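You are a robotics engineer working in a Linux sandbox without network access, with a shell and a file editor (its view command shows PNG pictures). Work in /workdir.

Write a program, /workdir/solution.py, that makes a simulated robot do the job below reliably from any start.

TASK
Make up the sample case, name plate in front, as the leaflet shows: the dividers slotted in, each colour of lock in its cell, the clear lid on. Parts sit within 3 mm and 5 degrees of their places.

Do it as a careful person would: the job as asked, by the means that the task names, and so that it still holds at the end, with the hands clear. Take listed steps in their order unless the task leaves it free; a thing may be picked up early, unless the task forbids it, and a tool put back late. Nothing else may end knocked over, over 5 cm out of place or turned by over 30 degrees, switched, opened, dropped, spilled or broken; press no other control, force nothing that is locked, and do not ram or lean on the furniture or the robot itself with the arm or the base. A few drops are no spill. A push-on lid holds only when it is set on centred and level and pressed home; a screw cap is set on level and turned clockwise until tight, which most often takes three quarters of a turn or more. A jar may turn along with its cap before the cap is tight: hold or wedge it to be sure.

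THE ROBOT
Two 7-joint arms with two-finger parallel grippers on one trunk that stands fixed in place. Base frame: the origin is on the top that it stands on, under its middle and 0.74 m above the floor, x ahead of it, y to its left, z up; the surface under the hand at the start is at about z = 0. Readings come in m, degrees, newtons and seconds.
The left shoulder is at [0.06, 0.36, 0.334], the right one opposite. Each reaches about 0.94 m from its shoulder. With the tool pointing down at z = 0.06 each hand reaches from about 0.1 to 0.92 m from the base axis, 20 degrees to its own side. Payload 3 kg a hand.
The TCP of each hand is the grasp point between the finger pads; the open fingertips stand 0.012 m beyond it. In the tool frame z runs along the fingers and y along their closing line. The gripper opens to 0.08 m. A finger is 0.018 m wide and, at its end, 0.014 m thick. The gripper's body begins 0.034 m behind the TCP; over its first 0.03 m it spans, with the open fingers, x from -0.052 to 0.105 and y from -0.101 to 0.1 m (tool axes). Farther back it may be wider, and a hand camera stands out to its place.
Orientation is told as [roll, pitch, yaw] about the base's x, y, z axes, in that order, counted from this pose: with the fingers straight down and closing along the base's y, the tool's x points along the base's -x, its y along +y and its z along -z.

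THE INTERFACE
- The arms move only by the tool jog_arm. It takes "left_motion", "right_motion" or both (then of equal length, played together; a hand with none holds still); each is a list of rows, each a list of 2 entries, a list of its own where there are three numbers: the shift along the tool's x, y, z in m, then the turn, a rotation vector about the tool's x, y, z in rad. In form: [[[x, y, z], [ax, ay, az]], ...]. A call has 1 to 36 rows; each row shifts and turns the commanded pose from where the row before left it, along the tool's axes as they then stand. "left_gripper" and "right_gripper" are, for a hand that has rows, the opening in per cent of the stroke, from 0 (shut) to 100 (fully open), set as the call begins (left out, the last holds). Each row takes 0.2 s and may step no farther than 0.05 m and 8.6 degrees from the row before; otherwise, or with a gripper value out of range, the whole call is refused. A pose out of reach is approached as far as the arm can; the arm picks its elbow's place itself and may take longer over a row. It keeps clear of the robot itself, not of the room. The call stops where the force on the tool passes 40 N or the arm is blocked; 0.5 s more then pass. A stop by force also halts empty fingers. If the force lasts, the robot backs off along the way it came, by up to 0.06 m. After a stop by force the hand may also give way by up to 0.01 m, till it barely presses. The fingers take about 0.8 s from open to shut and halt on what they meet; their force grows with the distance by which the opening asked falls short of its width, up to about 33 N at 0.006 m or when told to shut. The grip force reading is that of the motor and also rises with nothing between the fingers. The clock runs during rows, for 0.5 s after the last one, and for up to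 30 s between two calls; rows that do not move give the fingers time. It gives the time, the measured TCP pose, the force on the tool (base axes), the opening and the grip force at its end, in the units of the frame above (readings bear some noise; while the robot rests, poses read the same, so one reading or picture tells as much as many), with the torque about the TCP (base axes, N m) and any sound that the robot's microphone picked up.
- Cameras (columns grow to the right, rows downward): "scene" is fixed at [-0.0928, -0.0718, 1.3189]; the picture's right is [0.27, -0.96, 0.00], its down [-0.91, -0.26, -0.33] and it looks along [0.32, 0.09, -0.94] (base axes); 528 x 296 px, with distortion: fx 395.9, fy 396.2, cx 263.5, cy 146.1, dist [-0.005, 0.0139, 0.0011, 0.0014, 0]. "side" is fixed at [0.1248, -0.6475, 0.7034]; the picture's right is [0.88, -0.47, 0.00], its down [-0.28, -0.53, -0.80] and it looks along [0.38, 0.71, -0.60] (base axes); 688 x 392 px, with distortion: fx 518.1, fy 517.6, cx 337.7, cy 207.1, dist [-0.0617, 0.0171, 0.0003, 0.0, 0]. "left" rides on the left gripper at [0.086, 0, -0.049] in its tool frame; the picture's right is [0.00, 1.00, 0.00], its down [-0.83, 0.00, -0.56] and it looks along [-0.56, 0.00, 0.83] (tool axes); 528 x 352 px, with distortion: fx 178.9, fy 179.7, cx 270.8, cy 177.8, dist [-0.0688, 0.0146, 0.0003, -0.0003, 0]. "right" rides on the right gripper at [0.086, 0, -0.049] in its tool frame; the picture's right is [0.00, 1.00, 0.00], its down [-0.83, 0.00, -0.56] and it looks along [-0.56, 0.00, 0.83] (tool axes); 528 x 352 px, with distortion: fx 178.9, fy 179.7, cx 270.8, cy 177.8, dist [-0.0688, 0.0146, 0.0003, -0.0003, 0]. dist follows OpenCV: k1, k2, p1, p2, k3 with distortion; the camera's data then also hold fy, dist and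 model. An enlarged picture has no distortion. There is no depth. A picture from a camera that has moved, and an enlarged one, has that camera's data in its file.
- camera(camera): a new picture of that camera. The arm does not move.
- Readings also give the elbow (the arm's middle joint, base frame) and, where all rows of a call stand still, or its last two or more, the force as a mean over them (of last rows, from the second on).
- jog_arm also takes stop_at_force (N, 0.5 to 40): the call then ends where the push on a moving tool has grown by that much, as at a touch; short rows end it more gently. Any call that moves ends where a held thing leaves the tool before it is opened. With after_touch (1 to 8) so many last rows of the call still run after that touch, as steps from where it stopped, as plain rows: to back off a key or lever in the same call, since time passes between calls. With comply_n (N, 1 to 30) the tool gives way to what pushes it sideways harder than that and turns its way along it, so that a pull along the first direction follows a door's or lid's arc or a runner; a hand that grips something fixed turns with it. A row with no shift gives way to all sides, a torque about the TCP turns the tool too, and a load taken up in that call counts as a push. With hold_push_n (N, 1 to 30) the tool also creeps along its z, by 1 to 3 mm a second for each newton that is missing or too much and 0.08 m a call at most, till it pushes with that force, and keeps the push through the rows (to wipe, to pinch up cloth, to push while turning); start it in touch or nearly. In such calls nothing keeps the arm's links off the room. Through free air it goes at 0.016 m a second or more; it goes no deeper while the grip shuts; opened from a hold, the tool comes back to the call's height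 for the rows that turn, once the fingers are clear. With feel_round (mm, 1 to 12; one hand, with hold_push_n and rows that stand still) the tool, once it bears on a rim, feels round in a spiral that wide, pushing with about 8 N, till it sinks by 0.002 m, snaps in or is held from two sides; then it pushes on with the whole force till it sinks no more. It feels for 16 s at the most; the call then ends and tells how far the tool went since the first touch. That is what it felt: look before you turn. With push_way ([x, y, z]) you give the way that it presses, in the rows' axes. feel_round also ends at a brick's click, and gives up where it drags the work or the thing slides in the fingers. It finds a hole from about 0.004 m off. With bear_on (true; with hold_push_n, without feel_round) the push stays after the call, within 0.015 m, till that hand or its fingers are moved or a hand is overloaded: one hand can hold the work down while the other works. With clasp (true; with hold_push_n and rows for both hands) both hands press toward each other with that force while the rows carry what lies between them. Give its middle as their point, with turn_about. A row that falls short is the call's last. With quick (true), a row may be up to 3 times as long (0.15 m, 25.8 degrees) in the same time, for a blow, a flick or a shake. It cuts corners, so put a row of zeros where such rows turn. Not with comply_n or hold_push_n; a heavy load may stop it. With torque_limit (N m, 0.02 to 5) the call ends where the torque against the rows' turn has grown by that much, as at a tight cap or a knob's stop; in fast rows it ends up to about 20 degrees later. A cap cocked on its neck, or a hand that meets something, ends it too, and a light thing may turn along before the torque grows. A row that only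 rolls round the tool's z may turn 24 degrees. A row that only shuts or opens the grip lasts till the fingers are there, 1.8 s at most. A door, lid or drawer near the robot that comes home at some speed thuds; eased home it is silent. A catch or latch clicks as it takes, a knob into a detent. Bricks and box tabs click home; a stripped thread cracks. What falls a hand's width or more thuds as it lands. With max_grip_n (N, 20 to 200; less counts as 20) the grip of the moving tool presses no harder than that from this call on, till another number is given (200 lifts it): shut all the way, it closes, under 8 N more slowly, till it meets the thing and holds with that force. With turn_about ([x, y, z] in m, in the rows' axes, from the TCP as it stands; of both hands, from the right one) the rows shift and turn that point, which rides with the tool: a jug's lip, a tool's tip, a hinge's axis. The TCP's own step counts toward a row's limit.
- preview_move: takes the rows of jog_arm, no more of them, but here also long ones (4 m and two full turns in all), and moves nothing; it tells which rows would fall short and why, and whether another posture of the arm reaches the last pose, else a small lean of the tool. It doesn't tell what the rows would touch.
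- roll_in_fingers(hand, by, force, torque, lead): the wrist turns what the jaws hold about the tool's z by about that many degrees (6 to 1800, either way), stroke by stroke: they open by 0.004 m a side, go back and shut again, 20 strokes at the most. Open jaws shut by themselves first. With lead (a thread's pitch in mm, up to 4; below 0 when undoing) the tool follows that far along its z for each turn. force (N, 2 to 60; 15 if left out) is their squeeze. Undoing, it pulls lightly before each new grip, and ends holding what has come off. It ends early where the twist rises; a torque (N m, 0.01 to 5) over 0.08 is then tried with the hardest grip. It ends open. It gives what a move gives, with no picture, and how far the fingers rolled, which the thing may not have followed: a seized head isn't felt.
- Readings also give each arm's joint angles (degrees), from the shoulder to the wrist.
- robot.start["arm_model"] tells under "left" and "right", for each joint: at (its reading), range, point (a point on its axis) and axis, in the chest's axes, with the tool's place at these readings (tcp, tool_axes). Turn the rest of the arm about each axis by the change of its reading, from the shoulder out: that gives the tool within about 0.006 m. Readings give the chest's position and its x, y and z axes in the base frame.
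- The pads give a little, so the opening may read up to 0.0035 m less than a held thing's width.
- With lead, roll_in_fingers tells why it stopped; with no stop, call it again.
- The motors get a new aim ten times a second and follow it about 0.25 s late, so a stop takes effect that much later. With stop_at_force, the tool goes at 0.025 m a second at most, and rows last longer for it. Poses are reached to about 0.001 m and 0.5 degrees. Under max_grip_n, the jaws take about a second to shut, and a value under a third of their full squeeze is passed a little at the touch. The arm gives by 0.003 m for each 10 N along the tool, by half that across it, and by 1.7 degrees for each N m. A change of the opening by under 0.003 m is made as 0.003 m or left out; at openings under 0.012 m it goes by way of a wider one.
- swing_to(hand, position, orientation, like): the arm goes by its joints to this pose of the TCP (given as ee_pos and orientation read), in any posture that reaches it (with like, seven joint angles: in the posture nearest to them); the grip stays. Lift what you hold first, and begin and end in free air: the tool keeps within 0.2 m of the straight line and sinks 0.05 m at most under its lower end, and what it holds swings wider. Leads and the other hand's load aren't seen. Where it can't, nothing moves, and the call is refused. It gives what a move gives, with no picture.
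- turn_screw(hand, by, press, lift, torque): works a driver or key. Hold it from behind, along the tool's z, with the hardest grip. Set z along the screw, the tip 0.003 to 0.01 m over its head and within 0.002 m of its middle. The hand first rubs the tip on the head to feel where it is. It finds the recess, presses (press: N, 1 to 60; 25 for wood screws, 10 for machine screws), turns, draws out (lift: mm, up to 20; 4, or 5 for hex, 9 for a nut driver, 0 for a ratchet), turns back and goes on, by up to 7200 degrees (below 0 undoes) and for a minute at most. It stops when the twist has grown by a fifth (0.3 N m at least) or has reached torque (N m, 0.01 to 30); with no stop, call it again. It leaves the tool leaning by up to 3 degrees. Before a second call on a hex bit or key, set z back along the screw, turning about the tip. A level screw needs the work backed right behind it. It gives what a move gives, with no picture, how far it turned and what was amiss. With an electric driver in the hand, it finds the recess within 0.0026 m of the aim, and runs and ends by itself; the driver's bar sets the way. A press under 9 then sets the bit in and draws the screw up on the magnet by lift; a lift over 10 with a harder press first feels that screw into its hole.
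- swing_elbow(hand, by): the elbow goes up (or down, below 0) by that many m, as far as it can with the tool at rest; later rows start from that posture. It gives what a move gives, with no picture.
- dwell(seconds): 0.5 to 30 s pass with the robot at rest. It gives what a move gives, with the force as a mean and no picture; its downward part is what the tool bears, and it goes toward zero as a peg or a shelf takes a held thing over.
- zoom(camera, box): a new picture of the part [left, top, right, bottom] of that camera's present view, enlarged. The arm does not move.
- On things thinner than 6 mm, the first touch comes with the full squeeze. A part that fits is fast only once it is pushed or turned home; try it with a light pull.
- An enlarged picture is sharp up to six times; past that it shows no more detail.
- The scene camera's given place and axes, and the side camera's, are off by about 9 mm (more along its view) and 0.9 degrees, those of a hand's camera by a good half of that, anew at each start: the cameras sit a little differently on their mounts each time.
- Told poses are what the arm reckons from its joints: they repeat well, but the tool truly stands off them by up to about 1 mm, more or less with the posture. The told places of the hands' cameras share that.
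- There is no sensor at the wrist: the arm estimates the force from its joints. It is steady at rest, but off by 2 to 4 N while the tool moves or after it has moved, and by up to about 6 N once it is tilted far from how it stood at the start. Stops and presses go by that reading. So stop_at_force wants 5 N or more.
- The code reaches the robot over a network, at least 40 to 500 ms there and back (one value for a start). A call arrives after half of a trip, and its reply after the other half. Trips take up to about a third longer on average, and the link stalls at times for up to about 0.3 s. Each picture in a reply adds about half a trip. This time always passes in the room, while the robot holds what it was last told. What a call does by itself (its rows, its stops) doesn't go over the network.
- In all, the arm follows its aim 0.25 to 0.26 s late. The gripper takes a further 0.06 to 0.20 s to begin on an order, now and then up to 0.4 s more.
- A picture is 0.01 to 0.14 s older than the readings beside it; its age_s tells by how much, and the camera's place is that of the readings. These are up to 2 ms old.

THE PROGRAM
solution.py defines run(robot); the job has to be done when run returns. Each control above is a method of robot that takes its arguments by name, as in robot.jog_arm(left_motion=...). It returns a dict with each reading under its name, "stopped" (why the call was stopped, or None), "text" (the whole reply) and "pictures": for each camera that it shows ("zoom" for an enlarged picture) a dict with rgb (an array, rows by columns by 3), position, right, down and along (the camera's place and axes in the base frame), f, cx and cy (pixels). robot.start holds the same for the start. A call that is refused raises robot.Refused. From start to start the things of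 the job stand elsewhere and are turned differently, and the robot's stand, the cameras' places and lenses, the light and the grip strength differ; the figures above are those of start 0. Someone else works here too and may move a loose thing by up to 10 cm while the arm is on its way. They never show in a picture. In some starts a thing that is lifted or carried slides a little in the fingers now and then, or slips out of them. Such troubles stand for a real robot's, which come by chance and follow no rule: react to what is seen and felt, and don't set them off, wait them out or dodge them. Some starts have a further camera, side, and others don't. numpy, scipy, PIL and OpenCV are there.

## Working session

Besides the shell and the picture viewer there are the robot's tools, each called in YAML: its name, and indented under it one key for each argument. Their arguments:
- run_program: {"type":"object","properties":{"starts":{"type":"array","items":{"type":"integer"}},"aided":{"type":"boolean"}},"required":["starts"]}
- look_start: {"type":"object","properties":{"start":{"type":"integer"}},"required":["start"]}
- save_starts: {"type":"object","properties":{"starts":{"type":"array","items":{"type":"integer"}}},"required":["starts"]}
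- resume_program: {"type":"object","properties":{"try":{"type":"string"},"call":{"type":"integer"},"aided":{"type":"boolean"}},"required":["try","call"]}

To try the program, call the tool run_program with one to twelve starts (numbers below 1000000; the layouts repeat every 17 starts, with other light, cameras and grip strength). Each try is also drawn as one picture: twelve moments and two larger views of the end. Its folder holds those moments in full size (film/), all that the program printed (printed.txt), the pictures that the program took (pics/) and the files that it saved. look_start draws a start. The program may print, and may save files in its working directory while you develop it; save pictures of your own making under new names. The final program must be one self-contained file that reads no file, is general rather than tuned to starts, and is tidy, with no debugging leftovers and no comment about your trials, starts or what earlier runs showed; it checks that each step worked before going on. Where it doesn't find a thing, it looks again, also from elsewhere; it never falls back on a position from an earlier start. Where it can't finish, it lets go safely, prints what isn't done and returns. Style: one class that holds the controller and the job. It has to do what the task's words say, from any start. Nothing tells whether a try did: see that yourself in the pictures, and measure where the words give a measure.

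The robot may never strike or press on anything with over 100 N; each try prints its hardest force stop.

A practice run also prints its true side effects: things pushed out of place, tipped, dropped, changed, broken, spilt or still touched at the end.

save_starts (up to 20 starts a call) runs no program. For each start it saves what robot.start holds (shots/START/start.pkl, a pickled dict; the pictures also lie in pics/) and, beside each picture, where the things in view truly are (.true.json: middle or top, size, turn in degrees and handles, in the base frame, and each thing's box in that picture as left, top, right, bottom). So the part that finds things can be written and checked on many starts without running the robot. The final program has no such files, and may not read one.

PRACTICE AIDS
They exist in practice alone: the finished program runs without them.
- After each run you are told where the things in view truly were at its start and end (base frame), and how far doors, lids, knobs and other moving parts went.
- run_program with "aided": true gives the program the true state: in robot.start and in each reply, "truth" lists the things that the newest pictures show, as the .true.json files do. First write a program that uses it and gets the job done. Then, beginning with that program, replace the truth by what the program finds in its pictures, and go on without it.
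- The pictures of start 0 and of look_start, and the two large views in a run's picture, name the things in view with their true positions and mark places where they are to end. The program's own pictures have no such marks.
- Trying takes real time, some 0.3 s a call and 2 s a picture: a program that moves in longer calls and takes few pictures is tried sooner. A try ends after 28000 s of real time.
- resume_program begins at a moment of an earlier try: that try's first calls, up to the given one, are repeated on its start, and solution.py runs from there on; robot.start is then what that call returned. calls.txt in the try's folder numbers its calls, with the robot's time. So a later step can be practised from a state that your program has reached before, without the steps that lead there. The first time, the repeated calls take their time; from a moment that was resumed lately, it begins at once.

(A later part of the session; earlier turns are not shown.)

```bash
cd /workdir; sed -n 1,480p src/job.py
```

```text
# ---------------------------------------------------------------- places in the case

def cell(index):
    return frame(ROW_OFFSET * (1 if index < 4 else -1), SLOT_PITCH * (1.5 - index % 4), FLOOR)


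def seat(index):
    """Half the length and the pose of a divider: the long one, then the short ones."""
    if index == 0:
        return LONG, frame(0, 0, FLOOR, 90)
    return SHORT, frame(0, SLOT_PITCH * (2 - index), FLOOR)


def lock_holds():
    return [frame(-0.0035, 0, FINGERTIP + 0.0055, yaw) for yaw in (0, 180)]


def divider_box(half):
    return [[(-half, -STRIP, 0), (half, STRIP, STRIP_TOP)]]


def lies(strip):
    return tilt_of(strip) > 45


def facing_like(pose, other):
    """Of the two ways round of a symmetric thing, the one nearer to the other pose."""
    return pose if pose[:3, 0] @ other[:3, 0] >= 0 else pose @ frame(yaw=180)


def patch(pose, half, z=0.0):
    return place(pose, [(x * half[0], y * half[1], z) for x in (1, -1) for y in (1, -1)])


def gap(pose, boxes, points):
    """The least distance from boxes at that pose to the points; below 0 within them."""
    local, boxes = place(inv(pose), points)[:, None], np.asarray(boxes)
    outside = np.maximum(boxes[:, 0] - local, local - boxes[:, 1])
    return np.min(outside.max(2), initial=1.0)


class SampleCaseJob:
    """The controller of both arms, and the job. A step that fails raises RuntimeError."""

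    def __init__(self, robot):
        self.robot = robot
        self.troubles = RuntimeError, ValueError, cv2.error, robot.Refused
        self.state = dict(robot.start)
        self.hand = "right"
        self.aim = {hand: self.pose(hand) for hand in SIDE}
        self.mount, self.white, self.balked = {}, {}, []
        self.load = None
        self.case = self.case_home = self.lid = self.rack = self.leaflet = None
        self.facing = frame()
        self.locks, self.taken_at = {}, {}
        self.placed = set()

    # ------------------------------------------------------------ moving

    def pose(self, hand=None):
        hand = hand or self.hand
        roll, pitch, yaw = self.state[f"{hand}_orientation"]
        return frame(*self.state[f"{hand}_ee_pos"], yaw, pitch, roll)

    def opening(self):
        return self.state[f"{self.hand}_opening"]

    def follow(self, poses, opening=None, rest=0, **options):
        """Leads the hand through the poses; tells whether nothing stopped it."""
        hand, poses = self.hand, poses + poses[-1:] * rest
        if opening is not None:
            options[f"{hand}_gripper"] = float(opening / STROKE * 100)
        for first in range(0, len(poses), 36):
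            rows = []
            for pose in poses[first:first + 36]:
                step, self.aim[hand] = inv(self.aim[hand]) @ pose, pose
                turn = Rotation.from_matrix(step[:3, :3]).as_rotvec()
                rows.append([(step[:3, 3] * TO_TOOL).tolist(), (turn * TO_TOOL).tolist()])
            self.state.update(self.robot.jog_arm(**{f"{hand}_motion": rows}, **options))
            if self.state["stopped"]:
                self.state.update(self.robot.dwell(seconds=1.0), stopped=self.state["stopped"])
                self.aim[hand] = self.pose()
                break
        if self.load and self.opening() < max(EMPTY, self.load.width - 0.005):
            self.state.update(self.robot.dwell(seconds=1.0))
            self.load.width = 0.0
            self.load = self.load if self.opening() > EMPTY else None
            raise RuntimeError(f"it slipped {'in' if self.load else 'out of'} the fingers")
        return not self.state["stopped"]

    def move(self, target, step=0.02, **options):
        return self.follow(straight(self.aim[self.hand], target, step), **options)

    def feel(self, target, force=8.0, step=0.003):
        """Moves gently until a touch; tells how far above the target the hand ends.

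        The force is only an estimate, so an early touch counts when it comes again.
        """
        height = np.inf
        for _ in range(4):
            self.move(target, step, stop_at_force=force)
            before, height = height, self.pose()[2, 3] - target[2, 3]
            if height < 0.0035 or before - height < 0.0015:
                break
        return height

    def fingers(self, opening):
        self.follow([self.aim[self.hand]], opening, rest=4)

    def cruise(self):
        return self.load.cruise if self.load else CRUISE

    def rise(self):
        aim = self.aim[self.hand]
        if aim[2, 3] < self.cruise() - 0.001:
            self.move(raised(aim, self.cruise() - aim[2, 3]), 0.008)

    def arrive(self, target, tolerance=0.0004, slack=0.004):
        """Takes out what is left between the hand and the target after a move."""
        for _ in range(3):
            if near(self.pose(), target, tolerance, 750 * tolerance):
                return
            self.aim[self.hand] = self.pose()
            self.move(target, 0.01, rest=2)
        if not near(self.pose(), target, 0.004, 2.5):
            self.aim[self.hand] = self.pose()
        if not near(self.pose(), target, slack, 625 * slack):
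            self.balked.append((self.hand, target))
            raise RuntimeError(f"the {self.hand} hand does not get there")

    def travel(self, target, opening=None, slack=0.004):
        """Up, across clear of the shoulder and the leaflets, and down to the target."""
        hand, start = self.hand, self.aim[self.hand]
        stations = []
        if norm((target - start)[:2, 3]) > 0.015 or apart(start, target)[1] > 10:
            a, b = polar(hand, start), polar(hand, target)
            a[2], b[2] = max(a[2], self.cruise()), max(b[2], self.cruise())
            count = int(max(apart(start, target)[0] / (0.025 if self.load else 0.035),
                            abs(b - a)[[1, 3, 4, 5]].sum() / 7.5)) + 2
            line = np.linspace(start[:2, 3], target[:2, 3], count)
            course = np.linspace(a, b, count)
            upright = np.sin(np.linspace(0, np.pi, count)) * abs(b - a)[3] / 90
            course[:, 4:] *= np.maximum(1 - upright, 0)[:, None]
            for spot, (widest, _, *rest) in zip(line, course):
                radius, bearing = polar(hand, frame(*spot))[:2]
                station = from_polar(hand, max(radius, min(widest, 0.42)), bearing, *rest)
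                while self.leaflet_gap(station) < 0.015:
                    station = frame(-0.004 * (station[2, 3] > 0.1), 0, 0.003) @ station
                stations.append(station)
        stations = [start] + stations + [target]
        poses = [pose for a, b in zip(stations, stations[1:])
                 for pose in straight(a, b, 0.012 if a is start or b is target else 0.045)]
        if not self.follow(poses, opening, rest=3):
            self.balked.append((hand, target))
            raise RuntimeError(f"the {hand} hand was stopped: {self.state['stopped']}")
        self.arrive(target, 0.0025, slack)

    def leaflet_gap(self, pose):
        """How far a hand at that pose, with what it holds, stays in front of the leaflets."""
        if self.leaflet is None:
            return 1.0
        points = np.vstack([HAND_OUTLINE, self.load.outline]) if self.load else HAND_OUTLINE
        x, _, z = place(inv(self.leaflet) @ pose, points).T
        return np.min(np.minimum(LEAFLET_SLOPE * z, LEAFLET_DEPTH) - x)

    def strain(self, hand, pose):
        """Zero where the hand is at ease; grows toward its limits and the robot's own body."""
        palm, wrist = pose @ frame(z=0.1), pose @ frame(z=0.21)
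        radii = polar(hand, palm)[0], polar(hand, wrist)[0]
        twist = abs(polar(hand, pose)[3] - WRIST_MIDDLE)
        points, other = place(pose, HAND_OUTLINE)[:, :2], SHOULDER * [1, -SIDE[hand]]
        excess = [0.32 - min(radii), max(radii) - 0.765, (twist - 140) / 600,
                  0.06 - points[:, 0].min(), 0.12 - wrist[0, 3],
                  0.085 - norm(points - other, axis=1).min(), 0.185 - norm(wrist[:2, 3] - other)]
        excess += [0.03 for which, where in self.balked
                   if which == hand and near(pose, where, 0.05, 18)]
        return np.maximum(excess, 0).sum()

    def choose(self, options, poses_of=lambda pose: [pose]):
        """Takes the hand, and gives the option, that suit best; earlier options win a tie."""
        def cost(choice):
            hand, rank = choice
            strain = max(self.strain(hand, pose) for pose in poses_of(options[rank]))
            return strain + 0.004 * (hand != self.hand) + 0.002 * rank / len(options)

        hands = [self.hand] if self.load or self.hand not in self.mount else list(self.mount)
        hand, rank = min(itertools.product(hands, range(len(options))), key=cost)
        self.use(hand)
        return options[rank]

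    def use(self, hand):
        if hand != self.hand:
            self.park()
            self.hand = hand
            self.swing(*READY)

    def swing(self, radius, bearing, z):
        """Goes by the joints to a place in free air, with the elbow up and a little outward."""
        hand, side = self.hand, SIDE[self.hand]
        pose = from_polar(hand, radius, side * bearing, z, 0, 0, 0)
        self.state.update(self.robot.swing_to(
            hand=hand, position=pose[:3, 3].tolist(), orientation=[0, 0, side * bearing],
            like=[side * (bearing + 25), 10, side * -25, 130, 0, 40, 0]))
        self.aim[hand] = self.pose() if self.state["stopped"] else pose

    def unwind(self):
        """Takes out the lean that the elbow gathers as the hand goes to and fro."""
        radius, bearing, z = READY
        self.rise()
        self.travel(from_polar(self.hand, radius, SIDE[self.hand] * bearing, z, 0, 0, 0), slack=1.0)
        self.swing(*READY)

    def park(self):
        if self.pose()[2, 3] < 0.22:
            self.unwind()
        self.swing(*PARKED)

    # ------------------------------------------------------------ holding

    def grasp(self, grip, width, corners, cruise=CRUISE):
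        """Goes down to the grip and shuts on a thing of that width, with those corners."""
        above = raised(grip, self.aim[self.hand][2, 3] - grip[2, 3] - 0.006)
        self.move(above, 0.004, rest=1)
        self.arrive(above, 0.0006)
        if self.feel(grip, step=0.004) > 0.0025:
            raise RuntimeError("the fingers met something on the way down")
        self.fingers(0.0)
        if not max(EMPTY, width - 0.005) < self.opening() < width + 0.003:
            raise RuntimeError("the fingers did not get hold of it")
        self.carry(width, corners, cruise, self.pose())

    def carry(self, width, corners, cruise, origin):
        self.load = SimpleNamespace(width=width, outline=place(inv(self.pose()), corners),
                                    cruise=cruise, origin=origin)

    def release(self, play=0.006):
        width, self.load = self.load.width, None
        self.fingers(width + play)
        self.rise()

    def let_go(self):
        """Sets what is held down where it was taken, or else below, and lifts the hand."""
        origin = self.load.origin if self.load else None
        with suppress(*self.troubles):
            if origin is not None:
                self.rise()
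                self.travel(raised(origin, 0.025))
                self.arrive(raised(origin, 0.014))
        with suppress(*self.troubles):
            if self.load and origin is not None:
                self.feel(raised(self.aim[self.hand], (origin - self.aim[self.hand])[2, 3]))
        with suppress(*self.troubles):
            if self.load or (self.opening() > EMPTY and self.pose()[2, 3] < HOVER - 0.003):
                self.load = None
                self.fingers(min(STROKE, self.opening() + 0.006))
            self.rise()

    def slide(self, touch, end):
        """Leads a thing along under shut fingertips; tells whether they got down onto it."""
        self.travel(raised(touch, 0.035), 0.0)
        self.arrive(raised(touch, 0.031), 0.0005)
        down = self.feel(raised(touch, 0.002)) < 0.002
        if down and self.move(raised(touch, -PRESS), 0.0015, stop_at_force=25):
            if self.move(raised(end, -PRESS), 0.003, stop_at_force=20, rest=2):
                lag = frame(*(end - self.pose())[:2, 3])
                self.move(lag @ raised(end, -PRESS), 0.003, stop_at_force=20, rest=2)
            self.move(raised(self.pose(), -PRESS), rest=1)
        self.rise()
        return down

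    def brush(self, path):
        """Leads shut fingertips gently down to the path and along it."""
        self.travel(level(path[0], max(HOVER, path[0][2, 3] + 0.015)), 0.0)
        going = self.feel(path[0]) < 0.002
        for pose in path[1:]:
            going = going and self.move(pose, 0.002, stop_at_force=16)
        self.rise()

    # ------------------------------------------------------------ looking

    def look(self, points):
        """An enlarged picture of the points by the hand's camera, with the table's grey as 1."""
        hand, mount = self.hand, self.mount.get(self.hand, CAMERA)
        lens = self.robot.start["pictures"][hand]
        size = np.array(lens["rgb"].shape[1::-1], float)
        pixels = np.clip(project(SimpleNamespace(eye=self.pose() @ mount, f=lens["f"], centre=(
            lens["cx"], lens["cy"])), points), 0, size)
        extent = size * np.clip((np.ptp(pixels, axis=0) / size).max(), 1 / 6, 1)
        corner = np.clip((pixels.min(0) + pixels.max(0) - extent) / 2, 0, size - extent)
        box = np.r_[corner, np.minimum(corner + extent, size)].tolist()
        picture = self.robot.zoom(camera=hand, box=box)["pictures"]["zoom"]
        rgb = np.asarray(picture["rgb"], np.float32)
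        rgb = rgb / self.white.setdefault(hand, table_colour(rgb))
        _, saturation, value = hsv(rgb)
        grey = (saturation < 0.1) & (value > 0.5)
        if grey.mean() > 0.08:
            rgb = rgb / np.median(rgb[grey], 0)
        pose = self.pose()
        axes = np.transpose([picture[name] for name in ("right", "down", "along")])
        pose[:3, :3] = Rotation.from_matrix(axes @ CAMERA[:3, :3].T).as_matrix()
        return SimpleNamespace(rgb=rgb, hand=pose, eye=pose @ mount, f=picture["f"],
                               centre=np.array([picture["cx"], picture["cy"]]),
                               screens=[(pose, hand_boxes(self.opening()))])

    def look_down(self, pose, height, half, subject=None):
        """A picture straight down from above the pose, of a patch round it or the subject."""
        above = [level(pose, height) @ frame(yaw=yaw, pitch=34.25) @ frame(*-CAMERA[:3, 3])
                 for yaw in (0, 180, 90, -90)]
        self.travel(self.choose([p for p in above if self.leaflet_gap(p) > 0.015]
                                or [max(above, key=self.leaflet_gap)]), 0.0, slack=0.035)
        view = self.look(patch(level(pose) if subject is None else subject, half))
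        view.area = pose[:2, 3], half[0]
        return view

    def search(self, name, find, last, height=0.26, half=(0.15, 0.2)):
        """Looks where the thing was last seen, then from elsewhere, till find gives it."""
        spots = [(frame(*spot), 0.42, (0.28, 0.36)) for spot in LOOKOUTS]
        if last is not None:
            spots.sort(key=lambda spot: apart(spot[0], last)[0])
            spots = [(last, height, half), (level(last), 0.3, (0.2, 0.26))] + spots
        for spot, height, half in spots:
            found = find(self.look_down(spot, height, half))
            if found is not None:
                return found
        raise RuntimeError(f"the {name} is nowhere to be seen")

    def see_case(self, view):
        pose, share = find_case(view, 0 if self.hand in self.mount else 0.014)
        if share < 0.55:
            return None
        self.case = facing_like(level(pose), self.facing)
        return self.case

    def refit_case(self, view):
        """Measures the case anew near its known place; tells whether it still stands there."""
        pose, share = fit_case(view, self.case, on_table(0.008, 3), on_table(0, 0, 0.002))
        if share < 0.5:
            return False
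        before, self.case = self.case, level(pose)
        return apart(before, self.case)[0] < 0.005

    def case_screens(self, dividers):
        return [(self.case, case_walls())] + [(self.case @ goal, divider_box(half))
                                              for half, goal in map(seat, dividers)]

    def inspect(self, picture):
        """A picture, by the given means, in which the case has just been measured."""
        for _ in range(4):
            view = picture()
            if self.refit_case(view):
                return view
            self.search("case", self.see_case, self.case, 0.32, (0.22, 0.28))
        raise RuntimeError("the case cannot be measured")

    def top_view(self, spot=np.eye(4), height=0.24):
        half = np.add(CASE, 0.03)
        return self.inspect(lambda: self.look_down(self.case @ spot, height, half, self.case))

    def slanted_view(self, yaws, back, margin):
        self.travel(self.choose([self.case @ frame(yaw=yaw) @ frame(-back, 0, 0.135)
                                 for yaw in yaws]), STROKE)
        return self.look(patch(self.case, np.add(CASE, margin), 0.03))

    def calibrate(self):
        """Finds from three sides of the case how the hand's camera sits, and the name plate."""
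        self.search("case", self.see_case, self.case, 0.32, (0.22, 0.28))
        self.case = facing_like(self.case, frame())
        if self.case_home is None:
            self.case_home = self.case
        views, poses = [], []
        for yaws, aside in (([0], 0.06), ([0], -0.06), ([90, -90], 0), ([180], 0.06), ([180], -0.06)):
            stands = [self.case @ frame(yaw=yaw + turn) @ frame(-back, aside, 0.14)
                      for turn in (0, 35, -35) for yaw in yaws for back in (0.04, 0.02, 0.0)]
            self.travel(self.choose(stands), STROKE)
            views.append(self.look(patch(self.case, np.add(CASE, 0.035), 0.03)))
            pose, share = fit_case(views[-1], self.case, on_table(0.03, 2, 0.016),
                                   [0, 0, 0, 2, 2, 0])
            if share < 0.5:
                raise RuntimeError("the case is not where it was")
            poses.append(pose)
        mount, case, misfit = solve_mount(views, poses)
        if misfit > 2.0:
            raise RuntimeError("the views of the case do not agree")
        plates = [max(plate_seen(view, pose @ frame(yaw=yaw)) for view, pose in zip(views, poses))
                  for yaw in (0, 180)]
        self.mount[self.hand] = mount
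        self.case = self.facing = case @ frame(yaw=180 * (plates[1] > max(plates[0], 0.2)))

    def calibrate_hand(self, hand):
        self.use(hand)
        self.calibrate()

    def survey(self):
        """Finds the leaflets, and notes where the parts lie."""
        views = [self.look_down(frame(*spot), 0.42, (0.3, 0.36)) for spot in LOOKOUTS[:2]]
        self.leaflet = find_leaflet(*views)
        if self.leaflet is None:
            self.leaflet = self.search("leaflet", find_leaflet, None)
        self.see_rack(LONG, *views)
        self.see_lid(*views)
        for colour in PLAN:
            self.see_lock(colour, *views)

    def bare_table(self, view):
        """The view with the case and the leaflets left out."""
        case = [[(-CASE[0] - 0.002, -CASE[1] - 0.002, 0), (*np.add(CASE, 0.002), CASE_TOP)]]
        screens = [(self.case, case), (self.leaflet, [[(0.04, -2, 0), (2, 2, 0.03)]])]
        return SimpleNamespace(**{**vars(view), "screens": view.screens + screens})

    def see_rack(self, half, *views):
        """The rack's dividers, if one of that half length is among them."""
        found, merit = best_of(find_rack(self.bare_table(view)) for view in views)
        if not merit or half not in [size for size, _ in found[1]]:
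            return None
        self.rack = facing_like(found[0], frame())
        return found[1]

    def see_stray(self, index, view):
        """The pose of a divider that is neither in the rack nor in its slots, or None."""
        homes = [rack_slot(self.rack, x) for x in RACK_SLOTS]
        homes += [self.case @ seat(before)[1] for before in range(index)]

        def at_home(strip):
            return any(np.all(abs(patch(inv(home) @ strip, (0.05, 0))[:, :2]) < (0.11, 0.013))
                       for home in homes)

        for find, least in ((lying_dividers, 0.72), (standing_dividers, 0.93)):
            strip, merit = best_of(
                (strip, merit) for strip, merit in find(view, seat(index)[0])
                if self.leaflet_gap(level(strip)) > -0.01 and (lies(strip) or not at_home(strip)))
            if merit > least:
                return strip
        return None

    def see_lid(self, *views):
        pose, share = best_of(map(find_lid, views))
        if share < 0.55:
            return None
        self.lid = pose
        return pose

    def see_lock(self, colour, *views):
        pose, merit = best_of(find_lock(self.bare_table(view), colour) for view in views)
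        if merit < (0.6 if colour == "black" else 0.47):
            return None
        self.locks[colour] = pose
        return views[0]

    # ------------------------------------------------------------ the case

    def case_goal(self):
        """Where the case should go to face the front with room round it; None if it does."""
        spot, yaw = self.case[:2, 3], yaw_of(self.case)
        if norm(spot) > 0.2 and abs(yaw) < 32:
            return None
        home = self.case_home[:2, 3] * max(1.0, 0.23 / norm(self.case_home[:2, 3]))
        while norm(spot) < 0.22:
            spot = spot + 0.1 * (home - spot)
        return frame(*spot, yaw=yaw if abs(yaw) < 32 else 0)

    def set_case(self):
        """Turns and slides the case by its walls, a stretch at a time."""
        for _ in range(8):
            if self.case_goal() is None:
                return
            self.top_view()
            goal = self.case_goal()
            if goal is None:
                return
            path = straight(self.case, goal, 0.004)
            path = path[:int(np.ceil(len(path) / (apart(self.case, goal)[1] // 65 + 1)))]
            walls = [frame(side * (CASE[0] - 0.005), SLOT_PITCH / 2, CASE_TOP, yaw + 90)
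                     for side in (1, -1) for yaw in (0, 180)]
            walls += [frame(ROW_OFFSET, side * (CASE[1] - 0.005), CASE_TOP, yaw)
                      for side in (1, -1) for yaw in (0, 180)]
            stages = path[0], path[len(path) // 2], path[-1]
            hold = self.choose(walls, lambda wall: [stage @ wall for stage in stages])
            self.travel(raised(self.case @ hold, 0.03), 0.022)
            self.grasp(self.case @ hold, 0.010, patch(self.case, CASE))
```

```bash
cd /workdir; sed -n 481,1000p src/job.py; cat src/dev.py; cat src/exp.py
```

```text
            self.load.origin = None
            self.follow([pose @ hold for pose in path], stop_at_force=20)
            self.release(0.008)
            self.case = self.facing = level(self.pose() @ inv(hold))
        raise RuntimeError("the case does not go where it should")

    def hover_at_case(self, hover):
        """Brings the loaded hand to that pose in the case's frame, wherever the case is now."""
        for _ in range(5):
            if self.case_goal() is not None:
                raise RuntimeError("the case has been moved out of the way")
            self.travel(self.case @ hover)
            if self.refit_case(self.look(patch(self.case, np.add(CASE, 0.01), 0.03))):
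                return
            for ahead, height in ((0.03, 0.13), (-0.03, 0.18), (0.08, 0.26)):
                self.travel(level(self.case @ hover, height) @ frame(ahead))
                view = self.look(patch(self.case, (0.25, 0.25)))
                view.area = self.case[:2, 3], 0.14
                if self.see_case(view) is not None:
                    break
        raise RuntimeError("the case cannot be measured")

    # ------------------------------------------------------------ the dividers

    def take_divider(self, half, strip, hold):
        """Grips a standing divider; gives its pose in the hand."""
        self.travel(raised(strip @ hold, 0.032), 0.014)
        view = self.look(patch(strip, (half + 0.012, 0.02), STRIP_TOP))
        seen, share = fit_divider(view, half, strip, on_table(0.005, 3))
        if share < 0.45 or apart(seen, strip)[0] > 0.005:
            raise RuntimeError("the divider is not where it was")
        self.grasp(seen @ hold, 2 * STRIP, patch(seen, (half, STRIP)))
        x, _, z = (inv(self.pose()) @ seen)[:3, 3]
        return frame(x, 0, z)

    def draw_rack(self, dividers, distance):
        """Draws the rack away from the leaflets by its nearest divider."""
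        half, strip = max(dividers, key=lambda divider: self.leaflet_gap(divider[1]))
        hold, pull = frame(z=STRIP_TOP - 0.003), frame(*-distance * self.leaflet[:3, 0])
        if self.leaflet_gap(strip @ hold) < 0.002:
            raise RuntimeError("the rack stands too near the leaflet")
        strip = self.choose([strip, strip @ frame(yaw=180)], lambda s: [s @ hold, pull @ s @ hold])
        self.take_divider(half, strip, hold)
        self.load.origin = None
        self.move(pull @ self.aim[self.hand], 0.003, stop_at_force=14)
        self.release(0.009)
        self.rack = pull @ self.rack

    def fetch_divider(self, half, goal):
        """Lifts a divider from the rack; gives its pose in the hand and its way in the case."""
        hold = frame(0.0775 - half, 0, STRIP_TOP - 0.002)
        for _ in range(3):
            dividers = self.search("divider", partial(self.see_rack, half), self.rack,
                                   0.25, (0.1, 0.15))
            strip = max((pose for size, pose in dividers if size == half), key=self.leaflet_gap)
            ways = [(strip @ frame(yaw=a), goal @ frame(yaw=b)) for b in (0, 180) for a in (0, 180)]
            strip, way = self.choose(ways, lambda w: [w[0] @ hold, self.case @ w[1] @ hold])
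            room = self.leaflet_gap(strip @ hold)
            if room > 0.005:
                held = self.take_divider(half, strip, hold)
                self.rise()
                return held, way
            self.draw_rack(dividers, 0.011 - room)
        raise RuntimeError("the rack does not come clear of the leaflet")

    def slot_divider(self, index):
        half, goal = seat(index)
        if index not in self.placed:
            held, goal = self.fetch_divider(half, goal)
            self.placed.add(index)
            self.insert_divider(half, held, goal)
        self.check_divider(index)

    def insert_divider(self, half, held, goal):
        for _ in range(4):
            self.hover_at_case(level(goal @ inv(held), CRUISE))
            view = self.look(patch(self.pose() @ frame(-0.05), (0.042, 0.01)))
            seen, share = fit(view, divider_outline(half), view.hand @ held,
                              [0.012, 0.001, 0, 0, 0, 0], pale(view), [0, 0, 0, 0.3, 0, 0.5])
            if share > 0.6:
                held = level(inv(view.hand) @ seen, held[2, 3])
            target = self.case @ goal @ inv(held)
            self.move(raised(target, 0.035), 0.004, rest=1)
            self.arrive(raised(target, 0.035))
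            if self.feel(raised(target, -0.002), 9.0) < 0.009:
                self.release()
                return
            self.rise()
        raise RuntimeError("the divider does not go into its slots")

    def check_divider(self, index):
        """Sees whether the divider sits on the floor, and presses down an end that does not."""
        half, goal = seat(index)
        for _ in range(4):
            view = self.inspect(lambda: self.slanted_view((-45, 45, -135, 135), 0.03, 0.012))
            view.screens += self.case_screens(range(index))
            seen, share = fit(view, divider_outline(half), self.case @ goal,
                              [0.002, 0, 0.014, 0, 5, 0], pale(view))
            if share < 0.35:
                self.placed.discard(index)
                raise RuntimeError("the divider is not in its slots")
            heights = place(inv(self.case @ goal) @ seen, [(-half, 0, 0), (half, 0, 0)])[:, 2]
            if heights.max() < 0.003:
                return
            top = frame((half - 0.025) * (2 * heights.argmax() - 1), 0, STRIP_TOP + FINGERTIP)
            press = self.choose([self.case @ goal @ top @ frame(yaw=yaw) for yaw in (0, 180)])
            self.travel(raised(press, 0.03), 0.0)
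            height = self.feel(raised(press, -0.003), 14.0, 0.002) - 0.003
            self.rise()
            if abs(height) < 0.0015:
                return
        raise RuntimeError("the divider does not go down")

    # ------------------------------------------------------------ the locks

    def room_for_grip(self, lock, things):
        """What the fingers and the hand have to spare at a lock, for both ways round."""
        return [min(gap(lock @ hold, hand_boxes(0.036), things),
                    self.leaflet_gap(lock @ hold) - 0.005) for hold in lock_holds()]

    def make_room(self, lock, top, things):
        """Slides and turns a lock on the table to where the fingers get round it."""
        free = min(gap(lock, LOCK_FOOTPRINT, things), 0.003) - 0.0005
        x, y, z = place(lock, (LOCK_MIDDLE, 0, top))
        shifts = [(0, 0)] + [frame(yaw=way)[:2, 0] * distance for way in range(0, 360, 30)
                             for distance in (0.008, 0.016, 0.026, 0.04)]
        manners = [(turn, frame(z=FINGERTIP)) for turn in range(-60, 61, 15)]
        manners += [(0, frame(-0.005, pitch=-14) @ frame(0.008, 0, FINGERTIP))]
        plans = []
        for (dx, dy), (turn, hand) in itertools.product(shifts, manners):
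            touch, end = frame(x, y, z, -turn / 2) @ hand, frame(x + dx, y + dy, z, turn / 2) @ hand
            if min(self.leaflet_gap(touch), self.leaflet_gap(end)) > 0.003:
                goal = end @ inv(touch) @ lock
                shoves = any(gap(pose, LOCK_FOOTPRINT, things) < free
                             for pose in straight(lock, goal, 0.01)[::-2])
                room = min(max(self.room_for_grip(goal, things)), 0.005)
                effort = 0.03 * np.hypot(dx, dy) + 2e-5 * abs(turn) + 2e-4 * tilt_of(hand)
                plans.append((room - effort - 0.01 * shoves, touch, end))
        if not plans:
            raise RuntimeError("there is no room to take hold of the lock")
        _, touch, end = max(plans, key=lambda plan: plan[0])
        self.choose([touch], lambda _: [touch, end])
        return end @ inv(touch) @ lock if self.slide(touch, end) else lock

    def topple(self, lock, things):
        """Tips over a lock that stands on its side, toward where there is more room."""
        def room(side):
            return gap(lock @ frame(0, side * 0.023), LOCK_FOOTPRINT, things)

        arc = ((-0.014, 0.013), (0.001, LOCK_SIDE_TOP), (0.018, LOCK_SIDE_TOP))
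        paths = [[lock @ frame(LOCK_MIDDLE, side * (y - lead), z + FINGERTIP, yaw) for y, z in arc]
                 for side in sorted((1, -1), key=room, reverse=True)
                 for yaw, lead in ((90, 0.009), (-90, 0.009), (0, 0.014), (180, 0.014))]
        paths = [path for path in paths if min(map(self.leaflet_gap, path)) > 0.002]
        if not paths:
            raise RuntimeError("the lock stands too near the leaflet")
        self.brush(self.choose(paths, lambda path: path))

    def free_lock(self, colour):
        """Gets the lock to lie flat with room round it; gives its pose and the holds that fit."""
        for tries_left in range(5, -1, -1):
            view = self.search(f"{colour} lock", partial(self.see_lock, colour),
                               frame(*self.locks[colour][:2, 3]) if colour in self.locks else None,
                               0.22, (0.085, 0.12))
            standing = tilt_of(self.locks[colour]) > 45
            lock = self.locks[colour] @ inv(ON_SIDE if standing else frame())
            if norm((view.eye - lock)[:2, 3]) > 0.02 and tries_left:
                continue
            things = np.vstack([things_round(view, lock),
                                place(self.case, rectangle(CASE, CASE_TOP)[:, :3])])
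            rooms = self.room_for_grip(lock, things)
            if max(rooms) <= 0 and tries_left:
                top = LOCK_SIDE_TOP if standing else LOCK_TOP
                self.locks[colour] = self.make_room(lock, top, things)
            elif standing:
                self.topple(lock, things)
            else:
                return lock, [hold for hold, room in zip(lock_holds(), rooms)
                              if room >= min(0, max(rooms))]
        raise RuntimeError("the lock stands on its side")

    def fetch_lock(self, colour, goal):
        """Lifts the lock from the table; gives its pose in the hand."""
        lock, holds = self.free_lock(colour)
        hold = self.choose(holds, lambda hold: [lock @ hold, self.case @ goal @ hold])
        if self.leaflet_gap(lock @ hold) < 0:
            raise RuntimeError("the lock lies too near the leaflet")
        self.travel(level(lock @ hold, HOVER), 0.036)
        seen, share = fit(self.look(patch(lock, (0.04, 0.03), 0.01)), lock_model, lock,
                          on_table(0.004, 5))
        if share < 0.42 or apart(seen, lock)[0] > 0.004:
            raise RuntimeError("the lock is not where it was")
        self.grasp(seen @ hold, 2 * LOCK_HALF_WIDTH.max(), patch(seen, (0.024, 0.014)))
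        self.taken_at[colour] = self.pose()
        x, _, z = (inv(self.pose()) @ seen)[:3, 3]
        self.rise()
        return frame(x, 0, z, yaw_of(hold))

    def fish_out(self, colour):
        """Takes a lock that has fallen into the case back out; tells whether it is out."""
        spot = frame()
        for _ in range(2):
            middle = colour_patch(self.top_view(spot), self.case, RIM, colour)
            if middle is None:
                return True
            spot = frame(*middle[:2], LEDGE + FINGERTIP)
        grip = self.choose([self.case @ spot @ frame(yaw=yaw) for yaw in (0, 180)],
                           lambda grip: [grip, self.taken_at[colour]])
        for opening in (0.042, 0.026):
            self.travel(raised(grip, 0.03), opening)
            self.feel(grip)
            self.fingers(0.0)
            if self.opening() > 0.006:
                origin = level(self.taken_at[colour], self.pose()[2, 3] - FLOOR)
                self.carry(0.0, patch(level(grip), (0.02, 0.014)), 0.105, origin)
                self.let_go()
                self.brush([level(origin, 0.045) @ frame(x) for x in (0.03, -0.02)])
                return True
            self.rise()
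        return False

    def lay_lock(self, index):
        colour, goal = PLAN[index], cell(index) @ frame(-0.0006)
        if colour not in self.placed and (colour not in self.taken_at or self.fish_out(colour)):
            self.insert_lock(index, self.fetch_lock(colour, goal), goal)
        self.placed.add(colour)
        self.centre_lock(index)

    def insert_lock(self, index, held, goal):
        """Lowers the lock into its cell as far as the fingers go, and lets go of it."""
        self.hover_at_case(level(goal @ inv(held), CRUISE))
        view = self.look(patch(self.pose() @ held, (0.04, 0.03), 0.01))
        seen, share = fit(view, lock_model, view.hand @ held, [0.009, 0, 0, 0, 0, 0],
                          loose=[0, 0.001, 0.002, 0, 4, 0])
        if share > 0.6:
            held[0, 3] = (inv(view.hand) @ seen)[0, 3]
        rest = LEDGE if index % 4 in (1, 2) else CASE_TOP + 0.001
        target = self.case @ level(goal @ inv(held), rest + FINGERTIP + 0.0005)
        self.move(raised(target, 0.006), 0.005, rest=1)
        self.arrive(raised(target, 0.006))
        self.feel(target, step=0.002)
        self.release(0.004)

    def centre_lock(self, index):
        """Nudges the lock until it lies flat and straight in the middle of its cell."""
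        felt_flat = False
        for count in range(10):
            self.top_view(cell(index), 0.21)
            goal = self.case @ cell(index)
            view = self.look(patch(goal, (0.04, 0.03), LOCK_TOP))
            middle = colour_patch(view, goal, (0.036, 0.026), PLAN[index])
            if middle is None:
                break
            view.screens += self.case_screens(range(4))
            lock, share = fit_lock_in_cell(view, goal)
            flat = share > (0.45 if felt_flat else 0.72)
            if flat and near(lock, goal, *((0.0014, 2) if count < 5 else (0.002, 3.2))):
                return
            felt_flat = (flat and self.nudge(lock, goal)) or self.tip_in(index, middle)
            if count >= 2 and not felt_flat:
                break
        self.placed.discard(PLAN[index])
        raise RuntimeError(f"the {PLAN[index]} lock does not lie flat in the middle of its cell")

    def nudge(self, lock, goal):
        """Slides a lock by that slope of its back which faces away from the goal."""
        ahead, aside, _ = place(inv(goal) @ lock, (LOCK_MIDDLE, 0, 0))
        along = np.clip(LOCK_MIDDLE + 3 * (ahead - LOCK_MIDDLE), -0.007, 0.002)
        spot = frame(along, -aside / 2, LOCK_TOP + FINGERTIP)
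        spot = self.choose([spot, spot @ frame(yaw=180)], lambda spot: [goal @ spot])
        return self.slide(lock @ spot, goal @ spot)

    def tip_in(self, index, middle):
        """Brushes a lock off the wall or divider that it leans on; tells whether it went down."""
        lean = middle[:2] - [2 * LOCK_MIDDLE, 0]
        side = np.sign(lean) * (abs(lean) == abs(lean).max())
        inside_rim = abs(side) @ [0.0255, 0.0115]
        over_rim = any(abs(cell(index)[:2, 3] + side * 0.05) > (0.056, 0.079))
        high, low = (CASE_TOP + 0.001, CASE_TOP - 0.002) if over_rim else [LEDGE + 0.0015] * 2
        path = [level(self.case @ cell(index) @ frame(*side * out), z + FINGERTIP) for out, z in (
            (0.05, high), (inside_rim, high), (inside_rim - 0.002, low), (inside_rim - 0.012, low))]
        turn = self.choose([frame(), frame(yaw=180)], lambda turn: [path[0] @ turn])
        self.brush([pose @ turn for pose in path])
        press = self.case @ cell(index) @ frame(LOCK_MIDDLE, 0, LOCK_TOP + FINGERTIP) @ turn
        return self.slide(press, press)

    def check_locks(self):
        for index in range(len(PLAN)):
            self.lay_lock(index)

    # ------------------------------------------------------------ the lid

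    def close_lid(self):
        lid = self.lid_on_case() if "lid" in self.placed else None
        if lid is None:
            self.check_locks()
            lid = self.search("lid", self.see_lid, self.lid)
        for _ in range(3):
            self.put_lid(lid)
            lid = self.lid_on_case()
            if lid is None:
                raise RuntimeError("the lid is not on the case")
            if near(lid, self.case @ frame(z=LEDGE), 0.0017, 2):
                return
        raise RuntimeError("the lid does not sit in the middle")

    def lid_on_case(self):
        view = self.top_view()
        lid, share = fit_lid(view, raised(self.case, LEDGE), on_table(0.01, 4, 0.003))
        knob = plan_view(view, brass(view), lid[:2, 3], 0.007, LEDGE + KNOB_TOP, 0.001)[0].mean()
        return level(lid, LEDGE) if share + knob / 4 > 0.62 else None

    def draw_lid(self, lid):
        """Draws the lid a little toward the middle of the table, by a corner."""
        way = np.subtract(LOOKOUTS[2], lid[:2, 3])
        touch = self.choose([frame(*corner, yaw) for yaw in range(-90, 181, 45) for corner in
                             patch(lid, np.subtract(LID, 0.025), PANE_TOP + FINGERTIP)])
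        self.slide(touch, frame(*0.02 * way / norm(way)) @ touch)

    def put_lid(self, lid):
        ways = [(frame(0, 0, KNOB_TOP - low, yaw, lean), frame(z=LEDGE, yaw=turn))
                for lean, low in ((0, 0.005), (20, 0.003), (33, 0.002))
                for yaw in (0, 180, 30, -30, 150, -150, 60, -60, 120, -120, 90, -90)
                for turn in (0, 180)]
        ways = [way for way in ways if self.leaflet_gap(lid @ way[0]) > 0.005] or ways
        hold, goal = self.choose(ways, lambda way: [lid @ way[0], self.case @ way[1] @ way[0]])
        if self.strain(self.hand, lid @ hold) > 0.008:
            self.draw_lid(lid)
            raise RuntimeError("the lid's knob was out of reach")
        self.travel(raised(lid @ hold, 0.045), 0.04)
        seen, share = fit_lid(self.look(patch(lid, np.add(LID, 0.01))), lid, on_table(0.005, 2))
        if share < 0.35 or apart(seen, lid)[0] > 0.005:
            raise RuntimeError("the lid is not where it was")
        self.grasp(seen @ hold, 0.022, patch(seen, LID), LID_CRUISE)
        held = inv(hold)
        self.rise()
        self.placed.add("lid")
        for _ in range(3):
            self.hover_at_case(level(goal @ inv(held), self.cruise()))
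            view = self.look(patch(self.pose() @ held, np.add(LID, 0.01)))
            seen, share = fit_held_lid(view, held)
            if share > 0.55:
                held = seen
            target = self.case @ goal @ inv(held)
            if place(target, HAND_OUTLINE)[:, 2].min() < 0.015 or self.leaflet_gap(target) < 0:
                raise RuntimeError("the lid has tilted too far in the fingers")
            self.move(raised(target, 0.06), 0.01)
            self.move(raised(target, 0.011), 0.005, rest=1)
            self.arrive(raised(target, 0.011))
            if self.feel(raised(target, -0.003), 10.0, 0.002) < 0.006:
                self.release(0.012)
                return
            self.rise()
        raise RuntimeError("the lid does not go down onto the case")

    # ------------------------------------------------------------ the job

    def attempt(self, name, step, *arguments):
        for _ in range(10):
            try:
                if self.leaflet is not None:
                    self.unwind()
                    self.set_case()
                step(*arguments)
                return True
            except self.troubles as trouble:
                print(f"{name}: {trouble}")
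                self.let_go()
        return False

    def run(self):
        steps = [(f"set up the {hand} camera", self.calibrate_hand, hand)
                 for hand in ("left", "right")]
        steps += [("look over the table", self.survey)]
        steps += [(f"slot in divider {index + 1}", self.slot_divider, index) for index in range(4)]
        steps += [(f"lay in the {colour} lock", self.lay_lock, index)
                  for index, colour in enumerate(PLAN)]
        steps += [("put the lid on", self.close_lid)]
        while steps and self.attempt(*steps[0]):
            steps.pop(0)
        with suppress(*self.troubles):
            self.park()
        left_over = ", ".join(step[0] for step in steps)
        print(f"Not done: {left_over}." if left_over else "The case is made up.")


def run(robot):
    SampleCaseJob(robot).run()


# ---- development hooks (not part of the final program)
import pickle as _pk, sys as _sys, traceback as _tb
_L = open("dev.txt", "w"); _V = []; _T = {}; _J = []
np.set_printoptions(precision=1, suppress=True, linewidth=200)
def _log(*a): print(f"[{len(_V)-1} t{_J[0].state['clock']:.0f}]", *a, file=_L, flush=True)
def _dif(a, b):
    d = inv(a) @ b; return np.r_[d[:3, 3] * 1000, Rotation.from_matrix(d[:3, :3]).as_rotvec(degrees=True)]
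def _who():
    f = _sys._getframe(2); n = []
    while f:
        if 'self' in f.f_locals and isinstance(f.f_locals['self'], SampleCaseJob) and not f.f_code.co_name.startswith(('<', '_')): n.append(f.f_code.co_name)
        f = f.f_back
    return '<'.join(n[:3])
class _R:
    def __init__(s, r): s.r = r; s.truth = None
    def __getattr__(s, k): return getattr(s.r, k)
    def zoom(s, **k):
        o = s.r.zoom(**k); s.truth = o.get('truth'); s.raw = o['pictures']['zoom']['rgb']; return o
    def jog_arm(s, **k):
        o = s.r.jog_arm(**k)
        if o['stopped']: _log('STOP', _who(), o['stopped'][:110], o[_J[0].hand + '_ee_pos'], o[_J[0].hand + '_contact_force'], o[_J[0].hand + '_opening'])
        for key in o:
            if 'sound' in key and o[key]: _log('SOUND', o[key])
        return o
def _wrap(name, after):
    f = getattr(SampleCaseJob, name)
    def _g(self, *a, **k):
        r = f(self, *a, **k); after(self, r, *a); return r
    setattr(SampleCaseJob, name, _g)
def _look(self, v, *a):
    d = dict(vars(v)); rgb = d.pop('rgb'); d['gain'] = rgb.mean((0, 1), dtype=float) / np.mean(self.robot.raw, (0, 1)); d.update(tag=_who(), side=self.hand, truth=self.robot.truth, case=self.case, screens=list(v.screens), fits=[]); _V.append(d)
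    _pk.dump(_V, open('views.pkl', 'wb'))
_wrap('look', _look)
_wrap('feel', lambda s, r, *a: _log('feel', _who(), f'{r*1000:.1f}', _dif(a[0], s.pose()), s.state[s.hand + '_contact_force']))
_wrap('grasp', lambda s, r, *a: _log('grasp', s.hand, _dif(a[0], s.pose()), s.opening(), s.state[s.hand + '_joint angles']))
_wrap('slide', lambda s, r, *a: _log('slide', _dif(a[0], a[1])))
_wrap('calibrate', lambda s, r, *a: _log('mount', s.hand, _dif(CAMERA, s.mount[s.hand]), _dif(frame(), s.case)))
_wrap('attempt', lambda s, r, *a: _log('STEP', a[0], r))
_wrap('let_go', lambda s, r, *a: _log('TROUBLE', str(_sys.exc_info()[1])[:60], s.hand, (_dif(frame(), s.balked[-1][1]), _dif(s.balked[-1][1], s.pose()), s.state[s.hand + '_joint angles']) if 'hand' in str(_sys.exc_info()[1]) else ''))
_fit = fit
def fit(view, model, pose, spread, shade=None, loose=0):
    p, q = _fit(view, model, pose, spread, shade, loose); w = _who()
    if not w.startswith(('see_', 'centre_lock')) and model is not case_outline and model.__name__ != 'rows':
        e = ''; key = {case_model: 'sample case', lid_model: 'case lid', lock_model: 'sample lock'}.get(model, 'g divider|t divider')
        c = place(p, (0, 0, {case_model: .019, lid_model: .0115, lock_model: .009}.get(model, .012)))
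        T = [t for t in _V[-1]['truth'] or [] if any(k in t['name'] for k in key.split('|'))]
        if T:
            t = min(T, key=lambda t: norm(t['centre'] - c)); e = f"err {(c - t['centre']) * 1000} {wrap(yaw_of(p) - t['yaw'], 90):.1f} tilt {t['tilt']}"
        _log('fit', w, key[-7:], _dif(pose, p), f'{q:.2f}', e); _V[-1]['fits'].append((key, pose, p, q, drawn(view, model, p)[1]))
    return p, q
_flic = fit_lock_in_cell
def fit_lock_in_cell(view, cell):
    p, q = _flic(view, cell); c = place(p, (0, 0, .009)); e = ''; T = [t for t in _V[-1]['truth'] or [] if 'sample lock' in t['name']]
    if T: t = min(T, key=lambda t: norm(t['centre'] - c)); e = f"{t['name'][:3]} err {(c - t['centre']) * 1000} {wrap(yaw_of(p) - t['yaw'] - 90):.1f} tilt {t['tilt']}"
    _log('cell', _dif(cell, p)[[0, 1, 5]], f'{q:.2f}', e); _V[-1]['fits'].append(('sample lock', cell, p, q, drawn(view, lock_model, p)[1])); return p, q
def _finder(name, show):
    f = globals()[name]
    def g(*a, **k):
        r = f(*a, **k); _log(name, show(r, *a)); return r
    globals()[name] = g
_xy = lambda p: None if p is None else _dif(frame(), p)[[0, 1, 5]]
_finder('find_case', lambda r, *a: f'{_xy(r[0])} {r[1]:.2f}'); _finder('find_lid', lambda r, *a: f'{_xy(r[0])} {r[1]:.2f}')
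_finder('find_rack', lambda r, *a: f'{r[0] and _xy(r[0][0])} {r[1]:.2f}'); _finder('find_leaflet', lambda r, *a: _xy(r))
_finder('find_lock', lambda r, *a: f'{a[1]} {_xy(r[0])} {r[1]:.2f}' + ' SIDE' * int(r[0] is not None and tilt_of(r[0]) > 45)); _finder('colour_patch', lambda r, *a: r is not None and r[:2] * 1000); _finder('solve_mount', lambda r, *a: round(r[2], 2))
def run(robot):
    j = SampleCaseJob(_R(robot)); _J.append(j)
    if '_ONLY' in globals():
        import re as _re
        if 'left' not in robot.start.get('pictures', {}): j.robot.start = dict(robot.start, pictures={h: robot.camera(camera=h)['pictures'][h] for h in SIDE})
        j.state.update(robot.dwell(seconds=.5)); j.aim = {h: j.pose(h) for h in SIDE}
        _a = j.attempt; j.placed |= _DONE; j.taken_at.update(globals().get('_TAKEN', {})); j.attempt = lambda n, *a: _a(n, *a) if _re.search('camera|table|' + _ONLY, n) else True
    try: j.run()
    finally: _pk.dump(_V, open('views.pkl', 'wb'))
    if j.robot.truth:
        T = j.robot.truth; c = [t for t in T if t['name'] == 'sample case']
        if c:
            C = frame(*c[0]['centre'][:2], 0, c[0]['yaw'] + 90) @ frame(.0005); o = []
            for t in T:
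                p = inv(C) @ frame(*t.get('centre', (0, 0, 0)), t.get('yaw', 0) + 90); n = t['name']
                if 'sample lock' in n: G = [cell(PLAN.index(n.split()[0])) @ frame(z=.009)]
                elif n.endswith('divider'): G = [seat(k)[1] @ frame(z=.012, yaw=90) for k in range(4)]
                elif 'case lid' in n: G = [frame(z=LEDGE + .0115)]
                else: continue
                d = min((_dif(g, p if 'lock' in n else facing_like(p, g)) for g in G), key=norm); o.append((n[:3], round(norm(d[:3]), 1), round(abs(d[5])), t['tilt'], round(d[0], 1), round(d[1], 1)))
            print(len(o), 'worst mm', max(k[1] for k in o), 'deg', max(k[2] for k in o), 'tilt', max(k[3] for k in o)); _log('END', [tuple(map(str, k)) for k in o])
_finder('fit_held_lid', lambda r, *a: f'{_dif(frame(), r[0] @ inv(a[1]))} {r[1]:.2f}')

def run(robot):
    j = SampleCaseJob(_R(robot)); _J.append(j)
    for h in SIDE: j.attempt('cal', j.calibrate_hand, h)
    j.attempt('s', j.survey); j.unwind(); j.set_case()
    rng = np.random.default_rng(int(abs(j.case[0, 3]) * 1e6))
    for i in range(4):
        j.unwind(); half, goal = seat(i)
        held, goal = j.fetch_divider(half, goal)
        a, b = j.pose(), j.case @ level(goal @ inv(held), CRUISE); P = straight(a, b, .005)
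        at = P[int((1 - (i + rng.uniform()) / 4.4) * len(P))] @ frame(roll=rng.uniform(-12, 12))
        j.travel(at); j.release(.02)
    for t in [t for t in (j.look_down(frame(.33, .1), .35, (.25, .3)) and j.robot.truth) if t['name'].endswith('divider')]:
        j.look_down(frame(*t['centre']), .25, (.11, .15)); print(t['name'], t['centre'], t['yaw'], t['tilt'], t['foot_top_z'])
    j.unwind()
```

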